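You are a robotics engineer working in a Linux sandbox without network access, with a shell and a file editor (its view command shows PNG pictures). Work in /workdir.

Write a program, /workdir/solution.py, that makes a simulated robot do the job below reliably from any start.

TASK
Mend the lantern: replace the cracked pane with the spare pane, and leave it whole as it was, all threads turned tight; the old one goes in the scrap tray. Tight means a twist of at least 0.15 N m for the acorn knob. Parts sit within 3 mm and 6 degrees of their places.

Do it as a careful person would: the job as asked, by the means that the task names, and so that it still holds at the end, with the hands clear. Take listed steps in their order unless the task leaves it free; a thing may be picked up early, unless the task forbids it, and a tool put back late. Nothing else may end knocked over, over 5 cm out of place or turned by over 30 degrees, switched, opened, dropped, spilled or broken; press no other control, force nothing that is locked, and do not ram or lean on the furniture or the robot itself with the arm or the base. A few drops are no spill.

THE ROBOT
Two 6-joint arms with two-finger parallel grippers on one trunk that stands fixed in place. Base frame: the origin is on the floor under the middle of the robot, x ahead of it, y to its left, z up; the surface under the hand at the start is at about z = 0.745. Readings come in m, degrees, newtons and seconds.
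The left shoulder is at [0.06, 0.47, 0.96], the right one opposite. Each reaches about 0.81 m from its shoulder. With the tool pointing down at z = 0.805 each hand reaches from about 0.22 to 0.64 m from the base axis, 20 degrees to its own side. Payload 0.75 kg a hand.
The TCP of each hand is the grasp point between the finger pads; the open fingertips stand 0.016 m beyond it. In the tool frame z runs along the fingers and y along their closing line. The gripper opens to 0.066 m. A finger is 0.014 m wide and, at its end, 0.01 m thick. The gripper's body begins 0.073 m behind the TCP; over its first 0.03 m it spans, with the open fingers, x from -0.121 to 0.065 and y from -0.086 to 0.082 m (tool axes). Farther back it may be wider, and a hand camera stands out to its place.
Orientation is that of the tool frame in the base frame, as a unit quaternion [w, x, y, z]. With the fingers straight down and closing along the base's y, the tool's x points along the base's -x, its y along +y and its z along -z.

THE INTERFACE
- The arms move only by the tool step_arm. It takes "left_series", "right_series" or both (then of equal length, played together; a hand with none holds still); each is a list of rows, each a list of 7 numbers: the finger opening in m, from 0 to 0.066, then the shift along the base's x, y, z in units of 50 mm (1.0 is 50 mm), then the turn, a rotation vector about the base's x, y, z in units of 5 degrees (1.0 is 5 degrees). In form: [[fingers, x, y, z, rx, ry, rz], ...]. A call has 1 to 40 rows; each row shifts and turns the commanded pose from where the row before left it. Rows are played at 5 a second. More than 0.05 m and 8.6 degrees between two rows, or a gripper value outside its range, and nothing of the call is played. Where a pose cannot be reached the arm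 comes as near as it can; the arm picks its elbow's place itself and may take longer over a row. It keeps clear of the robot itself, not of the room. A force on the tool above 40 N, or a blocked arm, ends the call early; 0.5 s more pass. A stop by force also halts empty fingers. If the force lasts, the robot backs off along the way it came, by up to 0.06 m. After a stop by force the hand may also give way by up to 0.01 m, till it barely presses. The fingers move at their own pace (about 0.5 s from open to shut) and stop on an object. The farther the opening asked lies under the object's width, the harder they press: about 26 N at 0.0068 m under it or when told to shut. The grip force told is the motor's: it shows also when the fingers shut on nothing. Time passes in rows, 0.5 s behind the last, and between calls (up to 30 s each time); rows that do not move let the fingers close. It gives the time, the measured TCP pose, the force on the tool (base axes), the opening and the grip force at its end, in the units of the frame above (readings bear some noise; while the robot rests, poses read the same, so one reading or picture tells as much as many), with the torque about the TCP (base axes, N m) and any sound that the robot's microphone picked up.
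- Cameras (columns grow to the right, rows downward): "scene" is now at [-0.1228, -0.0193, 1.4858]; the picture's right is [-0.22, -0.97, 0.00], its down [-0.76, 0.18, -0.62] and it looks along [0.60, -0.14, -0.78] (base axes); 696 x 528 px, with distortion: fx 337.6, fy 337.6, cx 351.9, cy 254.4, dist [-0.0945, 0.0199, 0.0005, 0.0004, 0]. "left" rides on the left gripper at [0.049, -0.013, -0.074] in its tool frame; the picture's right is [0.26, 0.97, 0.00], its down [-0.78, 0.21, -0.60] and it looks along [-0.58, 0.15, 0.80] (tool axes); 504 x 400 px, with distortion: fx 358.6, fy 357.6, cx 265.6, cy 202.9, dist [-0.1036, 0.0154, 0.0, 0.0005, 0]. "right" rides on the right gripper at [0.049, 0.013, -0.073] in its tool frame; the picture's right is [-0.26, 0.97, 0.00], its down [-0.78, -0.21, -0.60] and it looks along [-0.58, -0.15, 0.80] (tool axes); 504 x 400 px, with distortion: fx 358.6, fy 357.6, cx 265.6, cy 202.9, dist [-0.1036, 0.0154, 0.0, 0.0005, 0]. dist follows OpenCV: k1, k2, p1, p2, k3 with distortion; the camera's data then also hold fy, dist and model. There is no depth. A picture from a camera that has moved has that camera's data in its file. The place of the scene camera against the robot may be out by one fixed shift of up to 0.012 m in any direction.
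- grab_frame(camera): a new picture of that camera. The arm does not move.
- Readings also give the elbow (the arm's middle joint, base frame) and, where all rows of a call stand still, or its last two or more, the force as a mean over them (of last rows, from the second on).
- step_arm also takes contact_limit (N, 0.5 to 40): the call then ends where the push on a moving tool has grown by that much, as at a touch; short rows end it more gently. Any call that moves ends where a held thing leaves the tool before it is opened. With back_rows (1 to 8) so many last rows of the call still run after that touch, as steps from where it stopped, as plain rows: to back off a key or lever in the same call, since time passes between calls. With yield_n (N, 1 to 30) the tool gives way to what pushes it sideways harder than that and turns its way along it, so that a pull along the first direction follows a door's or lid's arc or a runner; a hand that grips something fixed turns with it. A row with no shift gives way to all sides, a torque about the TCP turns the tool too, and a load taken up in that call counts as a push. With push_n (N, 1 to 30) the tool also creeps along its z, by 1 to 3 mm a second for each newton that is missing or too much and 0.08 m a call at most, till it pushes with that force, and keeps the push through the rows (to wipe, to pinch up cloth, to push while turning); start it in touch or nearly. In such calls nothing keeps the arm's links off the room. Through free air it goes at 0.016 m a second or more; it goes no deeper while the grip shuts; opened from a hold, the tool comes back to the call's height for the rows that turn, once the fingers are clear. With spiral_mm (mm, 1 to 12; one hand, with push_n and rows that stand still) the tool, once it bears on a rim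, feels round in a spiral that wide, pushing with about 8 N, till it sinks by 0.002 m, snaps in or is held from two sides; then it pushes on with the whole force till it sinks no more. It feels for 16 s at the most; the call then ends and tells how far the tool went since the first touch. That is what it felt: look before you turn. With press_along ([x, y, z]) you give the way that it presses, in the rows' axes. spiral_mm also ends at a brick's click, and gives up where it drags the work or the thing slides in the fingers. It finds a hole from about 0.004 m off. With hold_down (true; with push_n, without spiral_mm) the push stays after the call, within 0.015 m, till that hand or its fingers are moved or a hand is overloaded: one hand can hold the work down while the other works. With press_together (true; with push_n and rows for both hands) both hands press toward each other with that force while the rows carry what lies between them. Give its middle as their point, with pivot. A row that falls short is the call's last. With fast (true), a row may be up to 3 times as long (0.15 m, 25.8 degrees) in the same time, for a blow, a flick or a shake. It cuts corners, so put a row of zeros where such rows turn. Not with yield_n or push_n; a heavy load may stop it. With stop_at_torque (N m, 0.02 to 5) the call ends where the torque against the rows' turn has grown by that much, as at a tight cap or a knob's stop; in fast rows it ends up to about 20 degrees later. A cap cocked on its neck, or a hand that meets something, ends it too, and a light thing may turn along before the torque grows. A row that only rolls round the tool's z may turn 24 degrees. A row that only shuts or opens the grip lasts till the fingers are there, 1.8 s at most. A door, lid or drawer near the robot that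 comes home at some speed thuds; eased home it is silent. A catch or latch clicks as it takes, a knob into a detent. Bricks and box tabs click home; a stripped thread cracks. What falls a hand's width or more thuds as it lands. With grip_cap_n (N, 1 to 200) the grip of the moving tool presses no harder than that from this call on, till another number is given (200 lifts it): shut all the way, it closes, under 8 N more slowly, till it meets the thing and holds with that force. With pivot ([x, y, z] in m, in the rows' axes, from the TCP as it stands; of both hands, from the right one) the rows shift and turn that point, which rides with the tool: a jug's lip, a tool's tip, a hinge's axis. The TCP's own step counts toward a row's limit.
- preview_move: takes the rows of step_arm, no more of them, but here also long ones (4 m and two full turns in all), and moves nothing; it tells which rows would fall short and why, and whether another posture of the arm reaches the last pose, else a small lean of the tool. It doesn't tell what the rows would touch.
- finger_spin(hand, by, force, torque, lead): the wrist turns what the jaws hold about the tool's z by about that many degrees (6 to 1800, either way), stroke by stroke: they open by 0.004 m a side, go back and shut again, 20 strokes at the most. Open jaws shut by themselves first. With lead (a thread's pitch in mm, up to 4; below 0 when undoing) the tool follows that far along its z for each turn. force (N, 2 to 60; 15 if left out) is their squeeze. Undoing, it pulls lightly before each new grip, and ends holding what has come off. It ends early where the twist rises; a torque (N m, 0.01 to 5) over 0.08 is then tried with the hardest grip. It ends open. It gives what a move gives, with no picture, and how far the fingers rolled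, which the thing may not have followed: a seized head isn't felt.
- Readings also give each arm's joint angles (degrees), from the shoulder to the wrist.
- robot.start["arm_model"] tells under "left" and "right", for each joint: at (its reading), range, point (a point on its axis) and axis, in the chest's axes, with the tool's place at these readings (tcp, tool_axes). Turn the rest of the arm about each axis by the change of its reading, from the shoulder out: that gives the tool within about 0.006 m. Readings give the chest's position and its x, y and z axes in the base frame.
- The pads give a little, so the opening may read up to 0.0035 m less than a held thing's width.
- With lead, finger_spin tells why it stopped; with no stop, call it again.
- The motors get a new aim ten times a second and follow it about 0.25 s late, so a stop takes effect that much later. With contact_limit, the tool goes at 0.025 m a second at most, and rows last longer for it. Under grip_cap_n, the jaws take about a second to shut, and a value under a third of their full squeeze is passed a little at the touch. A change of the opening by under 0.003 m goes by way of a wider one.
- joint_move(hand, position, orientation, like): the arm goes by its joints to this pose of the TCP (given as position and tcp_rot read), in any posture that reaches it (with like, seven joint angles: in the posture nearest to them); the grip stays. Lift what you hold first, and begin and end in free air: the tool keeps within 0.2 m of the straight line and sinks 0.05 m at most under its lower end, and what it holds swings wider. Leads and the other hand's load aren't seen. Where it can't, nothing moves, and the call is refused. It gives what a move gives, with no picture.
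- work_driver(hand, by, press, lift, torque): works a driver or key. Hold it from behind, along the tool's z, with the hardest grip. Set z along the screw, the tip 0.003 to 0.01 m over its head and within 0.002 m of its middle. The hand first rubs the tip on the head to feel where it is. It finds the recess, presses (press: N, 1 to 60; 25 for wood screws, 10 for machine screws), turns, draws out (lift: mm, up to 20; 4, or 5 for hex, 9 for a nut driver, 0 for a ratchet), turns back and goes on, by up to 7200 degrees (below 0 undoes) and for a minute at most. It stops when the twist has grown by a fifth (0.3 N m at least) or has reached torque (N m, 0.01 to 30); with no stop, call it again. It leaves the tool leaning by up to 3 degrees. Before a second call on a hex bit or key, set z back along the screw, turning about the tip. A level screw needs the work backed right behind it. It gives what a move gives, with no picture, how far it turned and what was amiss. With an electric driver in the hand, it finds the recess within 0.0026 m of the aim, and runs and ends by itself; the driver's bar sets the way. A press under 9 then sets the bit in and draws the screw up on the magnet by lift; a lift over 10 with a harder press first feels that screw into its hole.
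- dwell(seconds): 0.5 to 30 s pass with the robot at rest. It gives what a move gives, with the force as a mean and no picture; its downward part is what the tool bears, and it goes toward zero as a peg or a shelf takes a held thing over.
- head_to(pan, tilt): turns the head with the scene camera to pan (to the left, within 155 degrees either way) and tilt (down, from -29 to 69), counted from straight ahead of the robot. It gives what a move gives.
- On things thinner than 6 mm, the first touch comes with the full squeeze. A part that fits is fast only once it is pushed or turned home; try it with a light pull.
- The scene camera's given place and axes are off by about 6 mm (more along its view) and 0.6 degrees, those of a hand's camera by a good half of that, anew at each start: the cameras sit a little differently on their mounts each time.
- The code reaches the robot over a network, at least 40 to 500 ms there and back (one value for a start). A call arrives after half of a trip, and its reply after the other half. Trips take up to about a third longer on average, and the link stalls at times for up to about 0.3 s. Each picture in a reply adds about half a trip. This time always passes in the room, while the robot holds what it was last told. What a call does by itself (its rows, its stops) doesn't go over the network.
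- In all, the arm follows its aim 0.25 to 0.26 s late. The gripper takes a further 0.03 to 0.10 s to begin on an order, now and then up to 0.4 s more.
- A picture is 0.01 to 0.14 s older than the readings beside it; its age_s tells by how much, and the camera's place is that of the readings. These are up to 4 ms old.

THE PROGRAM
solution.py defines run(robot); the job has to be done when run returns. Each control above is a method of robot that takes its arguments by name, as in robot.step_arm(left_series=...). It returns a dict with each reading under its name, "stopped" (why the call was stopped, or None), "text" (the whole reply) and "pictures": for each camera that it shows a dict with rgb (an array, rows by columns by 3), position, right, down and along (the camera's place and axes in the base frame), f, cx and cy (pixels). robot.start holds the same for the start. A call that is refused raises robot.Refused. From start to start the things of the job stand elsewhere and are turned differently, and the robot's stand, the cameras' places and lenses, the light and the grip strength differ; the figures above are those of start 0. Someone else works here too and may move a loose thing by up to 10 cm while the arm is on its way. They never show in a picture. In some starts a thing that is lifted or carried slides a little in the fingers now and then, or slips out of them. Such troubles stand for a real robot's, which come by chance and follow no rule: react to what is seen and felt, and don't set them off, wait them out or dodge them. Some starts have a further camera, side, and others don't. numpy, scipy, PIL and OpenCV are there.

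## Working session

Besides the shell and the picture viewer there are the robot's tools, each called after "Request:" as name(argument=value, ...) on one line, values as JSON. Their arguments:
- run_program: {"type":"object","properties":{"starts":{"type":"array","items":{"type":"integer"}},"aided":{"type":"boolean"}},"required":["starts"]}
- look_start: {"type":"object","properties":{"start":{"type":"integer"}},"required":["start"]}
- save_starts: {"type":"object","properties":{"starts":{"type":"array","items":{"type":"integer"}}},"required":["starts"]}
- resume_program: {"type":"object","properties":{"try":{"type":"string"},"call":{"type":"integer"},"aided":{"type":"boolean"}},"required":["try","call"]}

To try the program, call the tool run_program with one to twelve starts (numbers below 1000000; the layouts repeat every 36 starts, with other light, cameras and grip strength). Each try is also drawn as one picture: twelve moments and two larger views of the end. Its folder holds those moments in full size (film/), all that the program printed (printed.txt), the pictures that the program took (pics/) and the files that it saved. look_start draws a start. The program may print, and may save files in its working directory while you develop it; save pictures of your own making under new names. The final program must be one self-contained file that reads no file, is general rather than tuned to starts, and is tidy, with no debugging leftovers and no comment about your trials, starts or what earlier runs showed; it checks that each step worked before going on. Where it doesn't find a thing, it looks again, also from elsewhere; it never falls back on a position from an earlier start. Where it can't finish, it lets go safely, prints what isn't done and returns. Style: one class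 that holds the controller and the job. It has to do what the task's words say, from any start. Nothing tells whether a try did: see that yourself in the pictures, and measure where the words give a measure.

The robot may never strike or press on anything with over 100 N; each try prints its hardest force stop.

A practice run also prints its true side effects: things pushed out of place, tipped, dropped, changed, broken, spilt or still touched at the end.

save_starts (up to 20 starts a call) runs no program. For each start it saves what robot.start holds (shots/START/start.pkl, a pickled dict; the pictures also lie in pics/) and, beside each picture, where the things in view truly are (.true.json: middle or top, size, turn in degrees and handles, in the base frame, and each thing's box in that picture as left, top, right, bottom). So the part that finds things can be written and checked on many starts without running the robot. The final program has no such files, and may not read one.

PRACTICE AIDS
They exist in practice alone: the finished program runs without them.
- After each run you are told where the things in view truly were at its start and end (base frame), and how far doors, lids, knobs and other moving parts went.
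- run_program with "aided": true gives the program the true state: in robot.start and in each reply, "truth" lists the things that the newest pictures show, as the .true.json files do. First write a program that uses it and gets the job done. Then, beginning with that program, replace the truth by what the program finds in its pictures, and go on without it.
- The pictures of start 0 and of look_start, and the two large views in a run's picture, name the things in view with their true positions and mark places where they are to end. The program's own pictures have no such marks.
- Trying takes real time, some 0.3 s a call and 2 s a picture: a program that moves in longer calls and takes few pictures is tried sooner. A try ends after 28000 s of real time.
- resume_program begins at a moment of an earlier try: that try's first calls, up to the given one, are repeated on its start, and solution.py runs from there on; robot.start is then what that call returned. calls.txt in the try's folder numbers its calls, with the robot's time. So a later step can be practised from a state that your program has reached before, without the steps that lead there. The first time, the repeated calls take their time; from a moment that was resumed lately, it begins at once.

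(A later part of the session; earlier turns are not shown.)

View /workdir/dev/a.png

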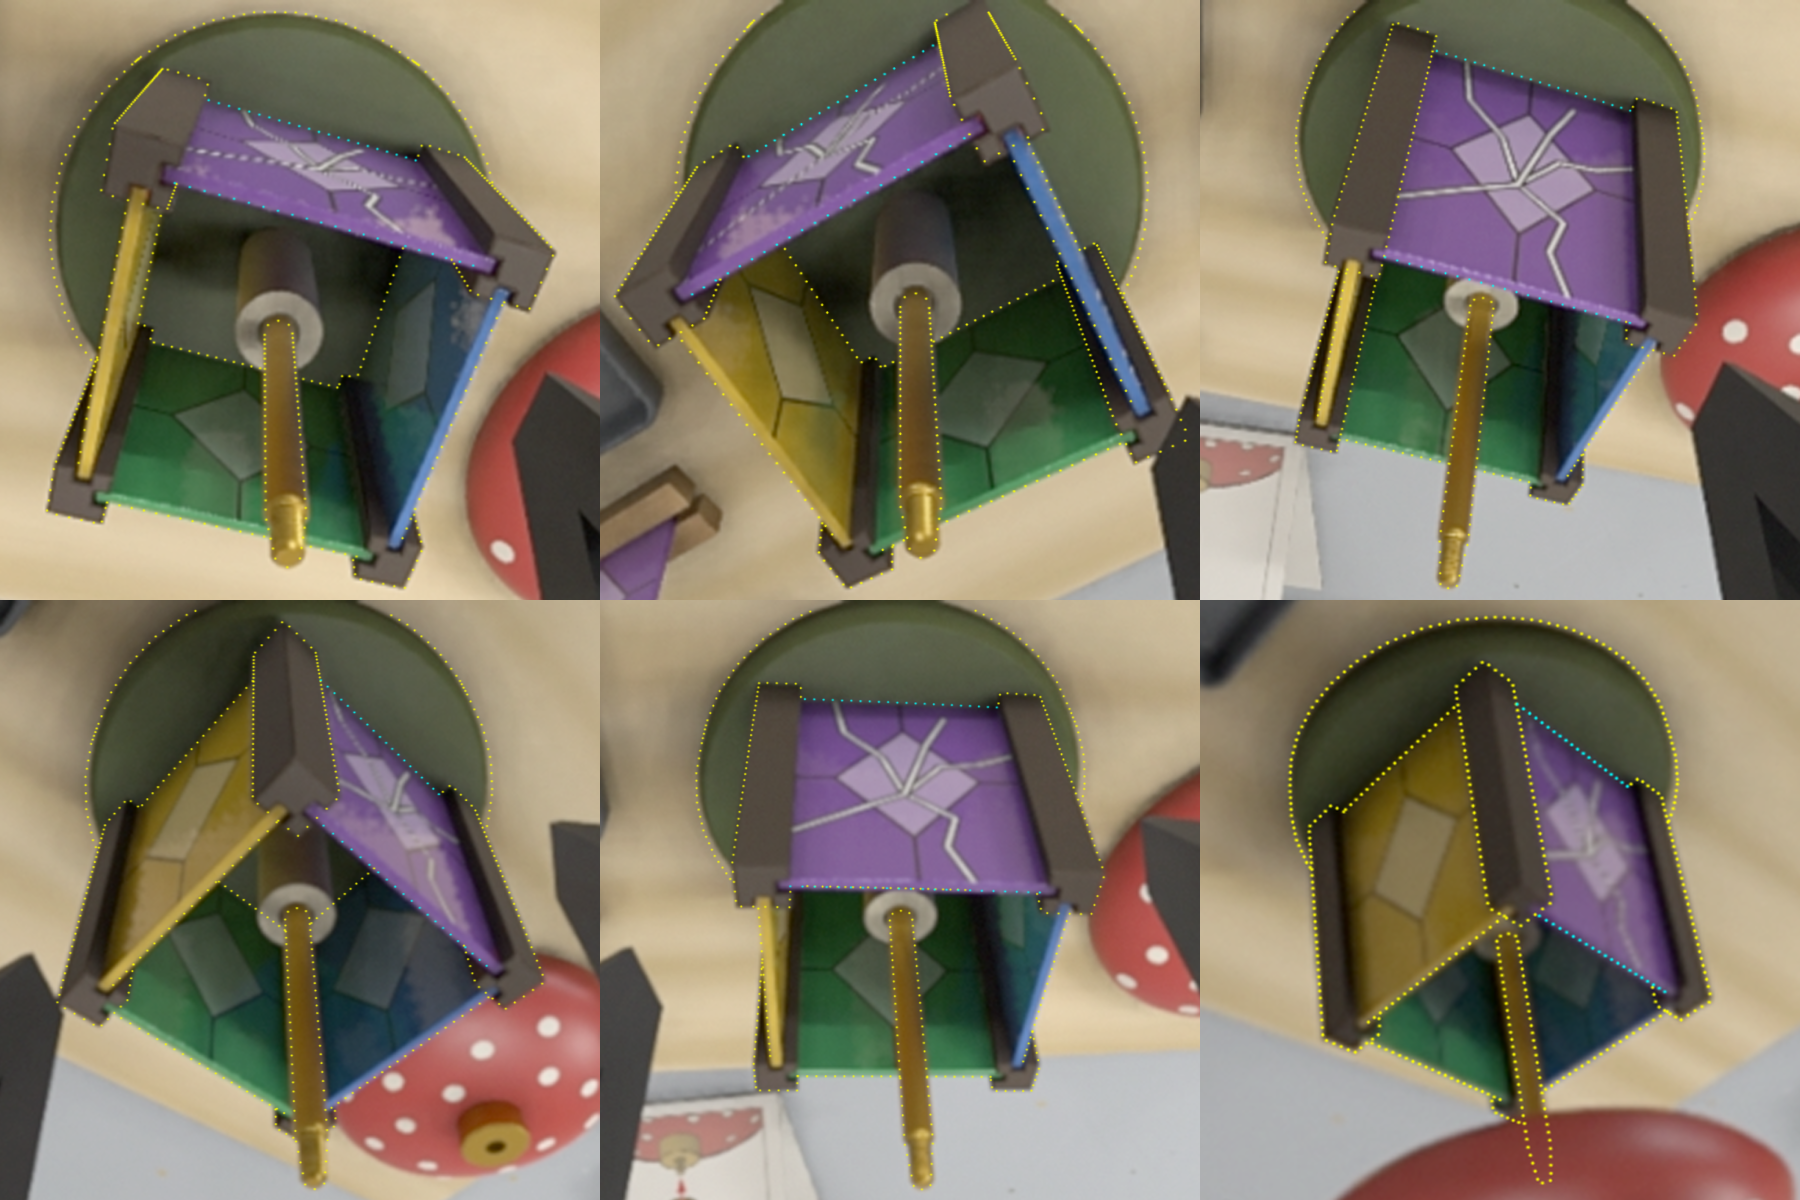

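```bash
cd /workdir; wc -l dev/*.py solution.py; cat dev/sol.py
```

```text
   12 dev/ba0.py
   31 dev/ba1.py
   11 dev/ba2.py
  371 dev/core.py
    4 dev/crop.py
   15 dev/err.py
   23 dev/err2.py
   11 dev/err3.py
   18 dev/err4.py
   29 dev/err5.py
   57 dev/fing.py
   52 dev/fing2.py
   78 dev/h.py
   12 dev/id1.py
   38 dev/load.py
   25 dev/maps.py
   12 dev/plot.py
   33 dev/proxy.py
   57 dev/roof.py
   17 dev/sheet.py
  592 dev/sol.py
   12 dev/t1.py
    7 dev/t10.py
    9 dev/t2.py
   18 dev/t3.py
    8 dev/t4.py
   28 dev/t5.py
   24 dev/t6.py
    8 dev/t7.py
   11 dev/t8.py
   10 dev/t9.py
   10 dev/tab.py
   32 dev/v.py
   34 solution.py
 1709 total
import itertools
from types import SimpleNamespace

import cv2
import numpy as np
from scipy.ndimage import gaussian_filter1d
from scipy.optimize import least_squares
from scipy.spatial import ConvexHull
from scipy.spatial.transform import Rotation

HANDS = ("left", "right")
OPEN = 0.066
BOARD_Z = 0.754
UP = np.array([0.0, 0.0, 1.0])
JOINTS = [0, 1, 3, 4, 5, 6]
WRIST = 0.2
FULL_STRETCH = 0.598
EASY_STRETCH = 0.587
SLACK = np.radians([0.15, 0.7, 0.25, 0.2, 0.2, 0.2])
SAG = np.array([0, 0.041, 0.023, 0.05, 0.025, 0])
STIFFNESS = np.array([43, 265, 227, 10.4, 37, 10.4])

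DOT_RADII = np.array([27.13, 31.98, 35.19, 38.23, 40.86, 43.35, 45.82, 47.99, 50.28, 52.44, 54.45, 56.61, 58.50, 60.40, 62.42, 64.21]) / 1000
DOT_HEIGHTS = np.array([140.35, 139.57, 138.78, 138.09, 137.45, 136.59, 135.95, 135.11, 134.25, 133.50, 132.45, 131.58, 130.56, 129.36, 128.33, 126.93]) / 1000
DOT_TURN = 2.4
DOTS = np.c_[DOT_RADII * np.cos(DOT_TURN * np.arange(16)), DOT_RADII * np.sin(DOT_TURN * np.arange(16)), DOT_HEIGHTS]


def unit(v):
    return np.asarray(v, float) / np.linalg.norm(v, axis=-1, keepdims=True)


def rot(vector):
    return cv2.Rodrigues(np.array(vector, float))[0]


def rotvec(matrix):
    return Rotation.from_matrix(matrix[:3, :3]).as_rotvec()


def pose(position=(0, 0, 0), axes=None):
    T = np.eye(4)
    T[:3, 3] = position
    if axes is not None:
        T[:3, :3] = axes
    return T


def shift(x=0.0, y=0.0, z=0.0):
    return pose((x, y, z))


def turn(x=0.0, y=0.0, z=0.0):
    return pose(axes=rot(np.radians([x, y, z])))


def inv(T):
    return pose(-T[:3, :3].T @ T[:3, 3], T[:3, :3].T)


def apply(T, points):
    return np.asarray(points, float) @ T[:3, :3].T + T[:3, 3]


def gap(target, T):
    return np.r_[target[:3, 3] - T[:3, 3], rotvec(target[:3, :3] @ T[:3, :3].T)]


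def nudge(T, step):
    return pose(T[:3, 3] + step[:3], rot(step[3:]) @ T[:3, :3])


def heading(v):
    return np.degrees(np.arctan2(v[1], v[0]))


def wrap(degrees):
    return (degrees + 180) % 360 - 180


def square(matrix):
    u, _, vt = np.linalg.svd(np.array(matrix, float))
    return u @ vt


def tool_pose(position, azimuth, lean=0.0, roll=0.0):
    return pose(position) @ turn(z=azimuth) @ turn(x=180) @ turn(y=-lean) @ turn(x=roll)


def forward(arm, q):
    T, axes, points = np.eye(4), [], []
    for axis, point, angle in zip(arm.axes, arm.points, q - arm.at):
        axes.append(T[:3, :3] @ axis)
        points.append(apply(T, point))
        R = rot(axis * angle)
        T = T @ pose(point - R @ point, R)
    T = T @ arm.tool
    return T, np.r_[np.cross(axes, T[:3, 3] - np.array(points)).T, np.transpose(axes)]


def inverse(arm, target, q):
    q = np.array(q, float)
    for _ in range(50):
        T, jacobian = forward(arm, q)
        error = gap(target, T)
        if np.linalg.norm(error) < 1e-6:
            break
        step = np.linalg.solve(jacobian.T @ jacobian + 1e-6 * np.eye(6), jacobian.T @ error)
        q += step * min(1, 0.25 / max(abs(step).max(), 1e-9))
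    return q


def project(view, points):
    p = np.atleast_2d(points)
    depth = np.maximum(p[:, 2], 1e-3)
    x, y = p[:, 0] / depth, p[:, 1] / depth
    k1, k2, p1, p2, k3 = view.dist
    r = x * x + y * y
    c = np.minimum(r, 2.0)
    f = 1 + k1 * c + k2 * c * c + k3 * c ** 3
    return np.c_[x * f + 2 * p1 * x * y + p2 * (r + 2 * x * x), y * f + p1 * (r + 2 * y * y) + 2 * p2 * x * y] * view.focal + view.centre


def rays(view, pixels):
    pixels = np.atleast_2d(pixels)
    ray = np.c_[(pixels - view.centre) / view.focal, np.ones(len(pixels))]
    for _ in range(10):
        ray[:, :2] += (pixels - project(view, ray)) / view.focal
    return ray


def sample(image, xy):
    return cv2.remap(image.astype(np.float32, copy=False), np.clip(xy, -1e4, 1e4).astype(np.float32), None, cv2.INTER_LINEAR, borderMode=cv2.BORDER_REPLICATE)


def outline(view, T, points, tangents):
    pixels = project(view, apply(T, points))
    along = unit(project(view, apply(T, points + 1e-4 * tangents)) - pixels + 1e-12)
    return pixels, np.c_[along[:, 1], -along[:, 0]]


def find_edges(image, pixels, normals, reach):
    steps = np.arange(-reach - 2, reach + 2.01, 0.25)
    profile = sample(image, pixels[:, None] + normals[:, None] * steps[None, :, None])
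    rise, steps = profile[:, 8:] - profile[:, :-8], steps[4:-4]
    peak = rise.argmax(1)
    weight = np.clip(rise - 0.5 * rise.max(1, keepdims=True), 1e-9, None) * (abs(np.arange(len(steps)) - peak[:, None]) <= 5)
    return pixels + normals * (weight @ steps / weight.sum(1))[:, None], rise.max(1)


def red_mask(rgb, ratio=1.7):
    r, g, b = (cv2.GaussianBlur(rgb, (0, 0), 0.8).astype(float) + 3).transpose(2, 0, 1)
    return (r > ratio * g) & (r > (ratio - 0.1) * b) & (r > 45) & (g < (0.5 + 0.5 * ratio) * b + 4)


def white_dots(rgb):
    found = []
    for ratio in (1.7, 1.45, 1.28):
        count, labels, stats, _ = cv2.connectedComponentsWithStats((~red_mask(rgb, ratio)).astype(np.uint8), connectivity=4)
        for i in range(1, count):
            x, y, w, h, area = stats[i]
            if not 6 <= area <= 2500 or area < 0.4 * w * h or x == 0 or y == 0 or x + w == rgb.shape[1] or y + h == rgb.shape[0]:
                continue
            x0, y0 = max(x - 4, 0), max(y - 4, 0)
            window = np.s_[y0:y + h + 4, x0:x + w + 4]
            spot, patch = (labels[window] == i), rgb[window].astype(float)
            wide = cv2.dilate(spot.astype(np.uint8), np.ones((3, 3))) > 0
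            ring = (cv2.dilate(spot.astype(np.uint8), np.ones((7, 7))) > 0) & ~wide
            high, low = np.percentile(patch[spot, 1], 80), np.median(patch[ring, 1])
            if high < 1.5 * low + 1 or np.median(patch[spot, 2]) < 0.6 * np.median(patch[spot, 0]):
                continue
            weight = np.clip((patch[wide, 1] - low) / (high - low) * 2 - 0.6, 0, 1)
            rows, columns = np.nonzero(wide)
            dot = [x0 + weight @ columns / weight.sum(), y0 + weight @ rows / weight.sum(), weight.sum()]
            if all(np.hypot(dot[0] - other[0], dot[1] - other[1]) > 0.7 * max(w, h) for other in found):
                found.append(dot)
    return np.array(found).reshape(-1, 3)


def fit_dots(seen, T, tolerance):
    def pairs(T, limit):
        c = apply(T, DOTS)
        distance = np.linalg.norm((c[:, :2] / c[:, 2:])[:, None] - seen[None], axis=2)
        mine = np.nonzero((distance.min(1) < limit) & (distance.argmin(0)[distance.argmin(1)] == np.arange(16)))[0]
        return mine, distance.argmin(1)[mine], distance.min(1)[mine]

    for limit in (4, 2, 1, 1):
        mine, theirs, _ = pairs(T, limit * tolerance)
        if len(mine) < 5:
            return 0.0, T
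        _, r, t = cv2.solvePnP(DOTS[mine], seen[theirs], np.eye(3), None, rotvec(T).reshape(3, 1), T[:3, 3:].copy(), True)
        T = pose(t.ravel(), rot(r.ravel()))
    return (1 - pairs(T, tolerance)[2] / tolerance).sum(), T


def find_roof(view, plausible):
    spots = white_dots(view.rgb)
    if len(spots) < 5:
        return None
    seen = rays(view, spots[:, :2])[:, :2].copy()
    tolerance = 1.0 / view.focal[0]
    apart = np.linalg.norm(DOTS[:, None] - DOTS[None], axis=2)
    triples = [[a, b, c] for a, b, c in itertools.permutations(range(16), 3)
               if max(apart[a, b], apart[a, c]) < 0.045 and np.cross(DOTS[b] - DOTS[a], DOTS[c] - DOTS[a])[2] > 0]
    best = (4.4, None)
    for a in np.argsort(-spots[:, 2])[:6]:
        nearest = np.argsort(np.linalg.norm(seen - seen[a], axis=1))[1:4]
        b, c = min(itertools.permutations(nearest, 2), key=lambda pair: np.linalg.det(seen[list(pair)] - seen[a]))
        for triple in triples:
            _, rs, ts = cv2.solveP3P(DOTS[triple], seen[[a, b, c]], np.eye(3), None, cv2.SOLVEPNP_AP3P)
            for r, t in zip(rs, ts):
                if np.isfinite(r).all() and np.isfinite(t).all():
                    T = pose(t.ravel(), rot(r.ravel()))
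                    if plausible(view.pose @ T):
                        best = max(best, fit_dots(seen, T, tolerance), key=lambda fit: fit[0])
        if best[0] > max(6, 0.8 * min(len(spots), 16)):
            break
    if best[1] is None or not plausible(view.pose @ best[1]):
        return None
    return best[1]


def track_roof(view, guess, tilt=0.02):
    spots = white_dots(view.rgb)[:, :2]
    centre, ray = apply(inv(view.pose) @ guess, [0, 0, 0.125]), unit(rays(view, spots))
    spots = spots[np.linalg.norm(np.cross(ray, centre), axis=1) < 0.08]
    if len(spots) < 3:
        return None
    spread = np.array([0.005, 0.005, 0.01, tilt, tilt, 0.3])
    middle = shift(z=0.135)

    def placed(step):
        return nudge(guess @ middle, step) @ inv(middle)

    def misfit(step):
        offsets = spots[:, None] - project(view, apply(inv(view.pose) @ placed(step), DOTS))[None]
        nearest = np.linalg.norm(offsets, axis=2).argmin(1)
        return np.r_[offsets[np.arange(len(spots)), nearest].ravel() / 0.7, step / spread]

    fits = []
    for rise, yaw in itertools.product((0, -0.012, 0.012), (0, -0.25, 0.25)):
        rough = least_squares(misfit, np.array([0, 0, rise, 0, 0, yaw]), x_scale=spread, loss="cauchy", f_scale=15, max_nfev=15)
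        fits.append(least_squares(misfit, rough.x, x_scale=spread, loss="cauchy", f_scale=2, max_nfev=15))
    fit = min(fits, key=lambda fit: fit.cost)
    good = np.linalg.norm(fit.fun[:-6].reshape(-1, 2), axis=1) < 2.5
    return placed(fit.x) if good.sum() >= max(3, 0.7 * len(spots)) else None


def solid(points, colour, weight=1.0):
    points = np.array(points, float) / 1000
    return SimpleNamespace(points=points, planes=np.unique(ConvexHull(points).equations.round(7), axis=0), colour=np.array(colour), weight=weight)


def block(x, y, z, colour, weight=1.0):
    return solid(list(itertools.product(x, y, z)), colour, weight)


def lathe(profile, colour, weight=1.0):
    angles = np.radians(np.arange(0, 360, 10))
    return solid([(r * np.cos(a), r * np.sin(a), z) for r, z in profile for a in angles], colour, weight)


PURPLE, YELLOW, BLUE, GREEN = (0.5, 0.85, 0.35), (0.15, -1.3, 0.6), (-0.7, 0.5, 0.45), (-0.8, -0.5, 0.45)
MOSS, BARK, BRASS, SLATE, WOOD = (-0.1, -0.35, 0.2), (0.13, -0.1, 0.17), (0.35, -1.2, 0.6), (-0.03, 0.04, 0.13), (0.17, -0.35, 0.16)
FRAME = [block(x, y, (14, 108), BARK) for x in ((-45.5, -32.3), (32.3, 45.5)) for y in ((-45.5, -32.3), (32.3, 45.5))]
FRAME += [block((37.3, 40.3), (-35, 35), (14, 106), YELLOW, 0.2), block((-40.3, -37.3), (-35, 35), (14, 106), BLUE, 0.2), block((-35, 35), (37.3, 40.3), (14, 106), GREEN, 0.2)]
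FRAME += [lathe([(70, 0), (70, 14)], MOSS, 0.5), lathe([(3.5, 75), (3.5, 157), (2, 169)], BRASS, 0.3)]
PANE = [block((-35, 35), (-1.5, 1.5), (-46, 46), PURPLE)]
SLOT = shift(0, -0.0389, 0.06)
KNOB = [lathe([(11.5, 0), (13, 4), (12.5, 14), (11.5, 22), (8, 28), (2, 33)], BRASS)]
TRAY = [block((-75, 75), (-62.5, 62.5), (0, 18), SLATE)]


def likeness(rgb, colour):
    light = np.log(np.asarray(rgb, np.float32) + 10)
    return np.exp(-0.5 * ((light[..., 0] - light[..., 1] - colour[0]) ** 2 + (light[..., 2] - light[..., 1] - colour[1]) ** 2) / colour[2] ** 2)


def hidden(eye, points, body):
    height = body.planes[:, :3] @ eye + body.planes[:, 3]
    rate = (points - eye) @ body.planes[:, :3].T
    crossing = -height / np.where(abs(rate) < 1e-12, 1e-12, rate)
    enter, leave = np.where(rate < 0, crossing, 0).max(1), np.where(rate >= 0, crossing, 1).min(1)
    return (np.minimum(leave, 1) - enter) * np.linalg.norm(points - eye, axis=1) > 0.0005


def silhouette(view, solids, T, blockers=()):
    seen = inv(view.pose) @ T
    found = []
    for body in solids:
        corners = apply(seen, body.points)
        flat = (corners[:, :2] / np.maximum(corners[:, 2:], 0.005)).astype(np.float32)
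        loop = body.points[cv2.convexHull(flat, returnPoints=False).ravel()]
        sides = np.roll(loop, -1, 0) - loop
        ends = np.cumsum(np.linalg.norm(sides, axis=1))
        marks = np.arange(0.001, ends[-1], min(0.003, ends[-1] / 70))
        side = np.searchsorted(ends, marks)
        points = loop[side] + sides[side] - unit(sides[side]) * (ends[side] - marks)[:, None]
        found.append(np.c_[points, unit(sides[side]), np.tile([*body.colour, body.weight], (len(marks), 1))])
    found = np.vstack(found)
    local = apply(seen, found[:, :3])
    pixels = project(view, local)
    keep = (local[:, 2] > 0.5 * np.linalg.norm(local, axis=1)) & (pixels > 4).all(1) & (pixels < np.array(view.rgb.shape[1::-1]) - 5).all(1)
    for bodies, placed in ((solids, T), *blockers):
        for body in bodies:
            keep &= ~hidden(apply(inv(placed), view.pose[:3, 3]), apply(inv(placed) @ T, found[:, :3]), body)
    return found[keep]


def scan_edges(view, solids, T, reach, blockers):
    found = silhouette(view, solids, T, blockers)
    if not len(found):
        return np.zeros((0, 6)), *np.zeros((2, 0, 4 * reach + 1)), np.zeros(0)
    seen = inv(view.pose) @ T
    pixels, normals = outline(view, seen, found[:, :3], found[:, 3:6])
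    moved = [project(view, apply(seen @ nudge(np.eye(4), step), found[:, :3])) for step in 1e-5 * np.eye(6)]
    slopes = np.einsum("knj,nj->nk", np.array(moved) - pixels, normals) / 1e-5
    line = pixels[:, None] + normals[:, None] * np.arange(-reach - 2.5, reach + 2.6, 0.5)[None, :, None]
    colours = sum(sample(view.rgb, line + side * normals[:, None, ::-1] * [1, -1]) for side in (-1, 0, 1)) / 3
    rise = np.linalg.norm(colours[:, 7:-3] - colours[:, 3:-7], axis=2)
    contrast = rise / (np.linalg.norm(colours[:, 5:-5], axis=2) + 50)
    like = likeness(colours, found[:, 6:9].T[..., None])
    return slopes, rise, contrast / (contrast + 0.12) * np.sqrt(like[:, :-10]) * np.clip(0.3 + like[:, :-10] - like[:, 10:], 0, 1), found[:, 9]


def fit_solids(views, solids, guess, spread, blockers=(), search=True):
    spread = np.array(spread) * np.r_[[0.001] * 3, [np.pi / 180] * 3]
    dice = np.random.default_rng(0)
    total = np.zeros(6)

    def scan(reach):
        T = guess @ nudge(np.eye(4), total)
        return [np.concatenate(part) for part in zip(*(scan_edges(view, solids, T, reach, blockers) for view in views))]

    for share in (1.0, 0.3) if search else ():
        slopes, _, merit, _ = scan(40)
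        if len(slopes) < 10:
            return guess, 0.0
        best = np.zeros(6)
        for scale in share * np.array([1.2, 0.6, 0.3, 0.15]):
            smooth = gaussian_filter1d(merit, max(0.4 * scale * np.median(np.linalg.norm(slopes * spread, axis=1)), 0.7), axis=1)
            tries = best + scale * spread * np.r_[np.zeros((1, 6)), dice.normal(size=(1200, 6))]
            index = np.clip(np.rint(2 * slopes @ tries.T).astype(int) + 80, 0, 160)
            best = tries[(np.take_along_axis(smooth, index, 1).mean(0) - 0.002 * (((total + tries) / spread) ** 2).sum(1)).argmax()]
        total = total + best
    for reach in (4, 3, 3):
        slopes, rise, merit, weights = scan(reach)
        if len(slopes) < 10:
            return guess, 0.0
        steps = np.arange(-reach, reach + 0.1, 0.5)
        peak = (merit * rise * np.exp(-0.5 * (steps / reach) ** 2)).argmax(1)
        near = abs(steps - steps[peak][:, None]) <= 1.5
        mass = np.clip(rise - 0.6 * (rise * near).max(1, keepdims=True), 1e-9, None) * near
        offsets, merit = mass @ steps / mass.sum(1), (merit * near).max(1)
        step = np.zeros(6)
        for softness in (2, 1, 0.7, 0.5, 0.5):
            trust = weights * np.clip(3 * merit - 0.3, 0, 1) / (1 + ((slopes @ step - offsets) / softness) ** 2)
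            step = np.linalg.solve(slopes.T * trust @ slopes + np.diag(spread ** -2), slopes.T * trust @ offsets - total / spread ** 2)
        total = total + step
    return guess @ nudge(np.eye(4), total), np.mean((abs(slopes @ step - offsets) < 1.3) & (merit > 0.2))


def nominal_mount(hand):
    s = 1 if hand == "left" else -1
    axes = [[0.2558 * s, 0.9667, 0.0005 * s], [-0.7749, 0.2054 * s, -0.5977], [-0.5779, 0.1527 * s, 0.8017]]
    return pose((0.0487, -0.0128 * s, -0.0732), square(np.transpose(axes)))


FINGER_EDGES = [((14.6, 15.55, -15.8), (8.2, 2.19, 15.2), 0.0, 0.92, 14),
                ((8.2, -0.1, 15.2), (-1.5, -0.1, 15.2), 0.25, 0.8, 6),
                ((-1.5, -0.1, 15.2), (-18.0, 4.54, -30.8), 0.06, 1.0, 16)]


def finger_outline(width, side):
    points, tangents = [], []
    for a, b, first, last, count in FINGER_EDGES:
        a, b = np.array(a) / 1000, np.array(b) / 1000
        points += [(a + t * (b - a) + [0, width / 2, 0]) * [1, side, 1] for t in np.linspace(first, last, count)]
        tangents += [unit(b - a) * [1, side, 1] * -side] * count
    return np.array(points), np.array(tangents)


def fit_mount(view, hand, width):
    bright = view.rgb.max(2).astype(np.float32)
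    soft = np.log(cv2.GaussianBlur(bright, (0, 0), 0.6) + 25)
    mount = nominal_mount(hand)
    shifts = np.stack(np.meshgrid(np.arange(-44, 45), np.arange(-44, 45)), -1).reshape(-1, 1, 2)
    tips = np.array([[0.003, -width / 2, 0.01], [0.003, width / 2, 0.01]])
    wanted = project(view, apply(inv(mount), tips))
    for i, side in enumerate((-1, 1)):
        pixels, normals = outline(view, inv(mount), *finger_outline(width, side))
        outer, inner = (sample(soft, pixels + sign * 2.5 * normals + shifts) for sign in (1, -1))
        wanted[i] += shifts[(np.clip(outer - inner, -0.2, 0.5) - 0.2 * inner).mean(1).argmax(), 0]
    step = np.r_[least_squares(lambda p: (project(view, apply(inv(shift(*p) @ mount), tips)) - wanted).ravel(), np.zeros(3), x_scale=1e-3).x, 0, 0, 0]
    points, tangents = (np.vstack(part) for part in zip(finger_outline(width, -1), finger_outline(width, 1)))
    for reach in (5, 3, 2):
        pixels, normals = outline(view, inv(nudge(mount, step)), points, tangents)
        edges, strength = find_edges(bright, pixels, normals, reach)

        def misfit(step):
            distance = ((project(view, apply(inv(nudge(mount, step)), points)) - edges) * normals).sum(1)
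            return np.r_[distance[strength > 15], step[3:] * 60]

        fit = least_squares(misfit, step, loss="cauchy", f_scale=0.4, x_scale=1e-3)
        step = fit.x
    return nudge(mount, step), (abs(fit.fun[:-3]) < 0.6).sum() / len(points)


class LanternMender:
    def __init__(self, robot):
        self.robot = robot
        self.arms = {}
        chest = pose(robot.start["chest position"], square(np.transpose(robot.start["chest axes"])))
        for hand in HANDS:
            model = robot.start["arm_model"][hand]
            self.arms[hand] = SimpleNamespace(
                at=np.radians(model["at"])[JOINTS], limits=np.radians(model["range"])[JOINTS],
                points=apply(chest, np.array(model["point"])[JOINTS]), axes=unit(np.array(model["axis"])[JOINTS]) @ chest[:3, :3].T,
                tool=chest @ pose(model["tcp"], square(np.transpose(model["tool_axes"]))),
                offsets=np.zeros(6), base=np.zeros(3), mount=nominal_mount(hand), mount_quality=0.0, slack=np.zeros(6), opening=OPEN)
        self.read(robot.start)
        for arm in self.arms.values():
            arm.aim = arm.q
        self.sightings, self.placings = [], []

    def read(self, reply):
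        for hand, arm in self.arms.items():
            w, x, y, z = reply[hand + "_tcp_rot"]
            told = pose(reply[hand + "_position"], Rotation.from_quat([x, y, z, w]).as_matrix())
            arm.q = inverse(arm, told, np.radians(reply[hand + "_joint angles"])[JOINTS])
            arm.width = reply[hand + "_grip_width"]
            arm.force = np.array(reply[hand + "_ft_force"])
            arm.twist = np.array(reply[hand + "_ft_torque"]) @ told[:3, 2]
        return reply

    def where(self, hand, q=None):
        arm = self.arms[hand]
        return shift(*arm.base) @ forward(arm, (arm.q if q is None else q) + arm.offsets)[0]

    def to_wrist(self, hand, T):
        arm = self.arms[hand]
        return T[:3, 3] - WRIST * T[:3, 2] - arm.base - arm.points[1]

    def stretch(self, hand, T):
        return np.linalg.norm(self.to_wrist(hand, T))

    def joints_for(self, hand, target, seed):
        arm = self.arms[hand]
        excess = max(self.stretch(hand, target) - FULL_STRETCH, 0) * unit(self.to_wrist(hand, target))
        return inverse(arm, shift(*(-arm.base - excess)) @ target, seed + arm.offsets) - arm.offsets

    def sag(self, hand, q):
        return SAG * forward(self.arms[hand], q)[1][2]

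    def bear(self, hand, force, rest=2):
        arm = self.arms[hand]
        arm.slack = np.zeros(6)
        aim = arm.q + self.sag(hand, arm.q) - force * forward(arm, arm.q)[1][2] / STIFFNESS
        return self.play(hand, np.linspace(arm.aim, aim, 3)[1:], rest=rest)

    def play(self, hand, aims, rest=1, most=8.5, **options):
        arm = self.arms[hand]
        poses = [forward(arm, q)[0] for q in (arm.aim, *aims)]
        rows = []
        for before, after in zip(poses, poses[1:]):
            step = gap(after, before) / np.r_[[0.05] * 3, [np.radians(5)] * 3]
            parts = int(np.ceil(max(np.linalg.norm(step[:3]) / 0.98, np.linalg.norm(step[3:]) * 5 / most, 1e-3)))
            rows += [[float(arm.opening), *map(float, step / parts)]] * parts
        rows += [[float(arm.opening), 0, 0, 0, 0, 0, 0]] * rest
        for first in range(0, len(rows), 40):
            reply = self.read(self.robot.step_arm(**{hand + "_series": rows[first:first + 40]}, **options))
            if reply["stopped"]:
                arm.aim, arm.slack = arm.q, np.zeros(6)
                return reply["stopped"]
        arm.aim = aims[-1] if len(aims) else arm.aim
        return None

    def move(self, hand, *targets, speed=0.025, spin=7.0, opening=None, **options):
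        arm = self.arms[hand]
        if opening is not None:
            arm.opening = opening
        here, q, slack, aims = self.where(hand), arm.q, arm.slack, []
        bias = arm.aim - q - slack - self.sag(hand, q)
        for target in targets:
            step = gap(target, here)
            count = int(np.ceil(max(np.linalg.norm(step[:3]) / speed, np.degrees(np.linalg.norm(step[3:])) / spin, 1e-3)))
            for i in range(1, count + 1):
                ahead = self.joints_for(hand, nudge(here, step * i / count), q)
                slack = np.clip(slack + ahead - q, -SLACK, SLACK)
                q = ahead
                aims.append(q + slack + self.sag(hand, q) + bias)
            here = target
        stopped = self.play(hand, aims, **options)
        if not stopped:
            arm.slack = np.clip(q + slack - arm.q, -SLACK, SLACK)
        return stopped

    def spin(self, hand, angle, speed=16.0, **options):
        arm = self.arms[hand]
        end = np.r_[arm.aim[:5], np.radians(angle)]
        count = int(np.ceil(np.degrees(abs(end[5] - arm.aim[5])) / speed + 1e-6))
        return self.play(hand, np.linspace(arm.aim, end, count + 1)[1:], most=23, **options)

    def sync(self, hand):
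        arm = self.arms[hand]
        T = shift(z=0.02) @ forward(arm, arm.q)[0]
        q = inverse(arm, T, arm.q)
        x, y, z, w = Rotation.from_matrix(T[:3, :3]).as_quat()
        self.read(self.robot.joint_move(hand=hand, position=T[:3, 3].tolist(), orientation=[w, x, y, z], like=np.degrees(np.insert(q, 2, 0)).tolist()))
        arm.aim, arm.slack = q, np.zeros(6)

    def edge(self, hand, error):
        arm = self.arms[hand]
        weights = 1 / np.r_[0.0005, 0.0005, 0.001, 0.01, 0.01, 0.01]
        effort = np.diag(1 / np.radians([3, 0.25, 3, 3, 3, 3]))
        step = np.linalg.lstsq(np.r_[forward(arm, arm.q + arm.offsets)[1] * weights[:, None], effort], np.r_[error * weights, np.zeros(6)], rcond=None)[0]
        slack, wanted = np.clip(arm.slack + 0.5 * step, -SLACK, SLACK), arm.q + step
        stopped = self.play(hand, [arm.aim + step + slack - arm.slack])
        if not stopped:
            arm.slack = np.clip(wanted + slack - arm.q, -SLACK, SLACK)
        return stopped

    def settle(self, hand, target, across=0.0008, height=0.0015, angle=1.0, tries=12):
        for _ in range(tries):
            error = gap(target, self.where(hand))
            off = np.linalg.norm(error[:2]) / across, abs(error[2]) / height, np.degrees(np.linalg.norm(error[3:])) / angle
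            if max(off) < 1:
                return True
            if np.linalg.norm(error[:3]) > 0.012 or np.linalg.norm(error[3:]) > 0.05:
                self.move(hand, target)
            else:
                self.edge(hand, error)
        return False

    def grip(self, hand, opening, rest=2, **options):
        self.arms[hand].opening = opening
        self.play(hand, [], rest=rest, **options)
        return self.arms[hand].width

    def look(self, camera):
        picture = self.robot.grab_frame(camera=camera)["pictures"][camera]
        view = SimpleNamespace(rgb=np.asarray(picture["rgb"]), focal=np.array([picture["f"], picture.get("fy", picture["f"])]),
                               centre=np.array([picture["cx"], picture["cy"]]), dist=np.array(picture.get("dist", np.zeros(5)), float))
        if camera in HANDS:
            arm = self.arms[camera]
            if arm.mount_quality < 0.9 and arm.width > 0.06:
                mount, quality = fit_mount(view, camera, arm.width)
                if quality > max(arm.mount_quality, 0.6):
                    arm.mount, arm.mount_quality = mount, quality
            view.q = arm.q
            view.pose = self.where(camera) @ arm.mount
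        else:
            view.pose = pose(picture["position"], square(np.transpose([picture[key] for key in ("right", "down", "along")])))
        return view

    def facing(self, hand, point):
        return heading(self.arms[hand].points[1][:2] - np.asarray(point)[:2])

    def viewpoint(self, hand, point, distance, swing=0.0, lean=0.0, floor=0.99):
        for lean in np.arange(lean, 61, 3):
            T = tool_pose((0, 0, 0), self.facing(hand, point) + swing, lean)
            T[:3, 3] = point - apply(T @ self.arms[hand].mount, distance * unit([0, -0.15, 1]))
            T[:3, 3] += max(floor - T[2, 3], 0) / (T @ self.arms[hand].mount)[2, 2] * (T @ self.arms[hand].mount)[:3, 2]
            if self.stretch(hand, T) < EASY_STRETCH:
                break
        return T

    def touch_down(self, hand, force=5.0):
        for _ in range(6):
            before = self.where(hand)[2, 3]
            self.bear(hand, force)
            if before - self.where(hand)[2, 3] < 0.0005:
                if self.arms[hand].force[2] > 2.5:
                    break
                force += 2
        self.bear(hand, 0)

    def fit_arm(self, hand, sightings, lantern, free):
        arm = self.arms[hand]

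        def misfit(x):
            placed = shift(x[9], x[10]) @ lantern @ turn(z=x[11])
            errors = []
            for q, roof in sightings:
                tool = shift(*x[6:9]) @ forward(arm, q + x[:6])[0]
                middle = shift(z=0.135)
                errors.append(gap(tool @ arm.mount @ roof @ middle, placed @ middle) / np.r_[[0.0005] * 3, [0.003] * 3])
            return np.r_[np.ravel(errors), x[:6] / np.radians([1, 0.7, 0.7, 2.5, 2.5, 2.5]), x[6:9] / 0.003, x[9:] / ([1, 1, 100] if free else [1e-5, 1e-5, 1e-2])]

        fit = least_squares(misfit, np.r_[arm.offsets, arm.base, 0, 0, 0], x_scale=[1e-3] * 11 + [0.1], loss="soft_l1")
        arm.offsets, arm.base = fit.x[:6], fit.x[6:9]
        return shift(fit.x[9], fit.x[10]) @ lantern @ turn(z=fit.x[11]), abs(fit.fun[:6 * len(sightings)]).reshape(-1, 6).max(1)
```

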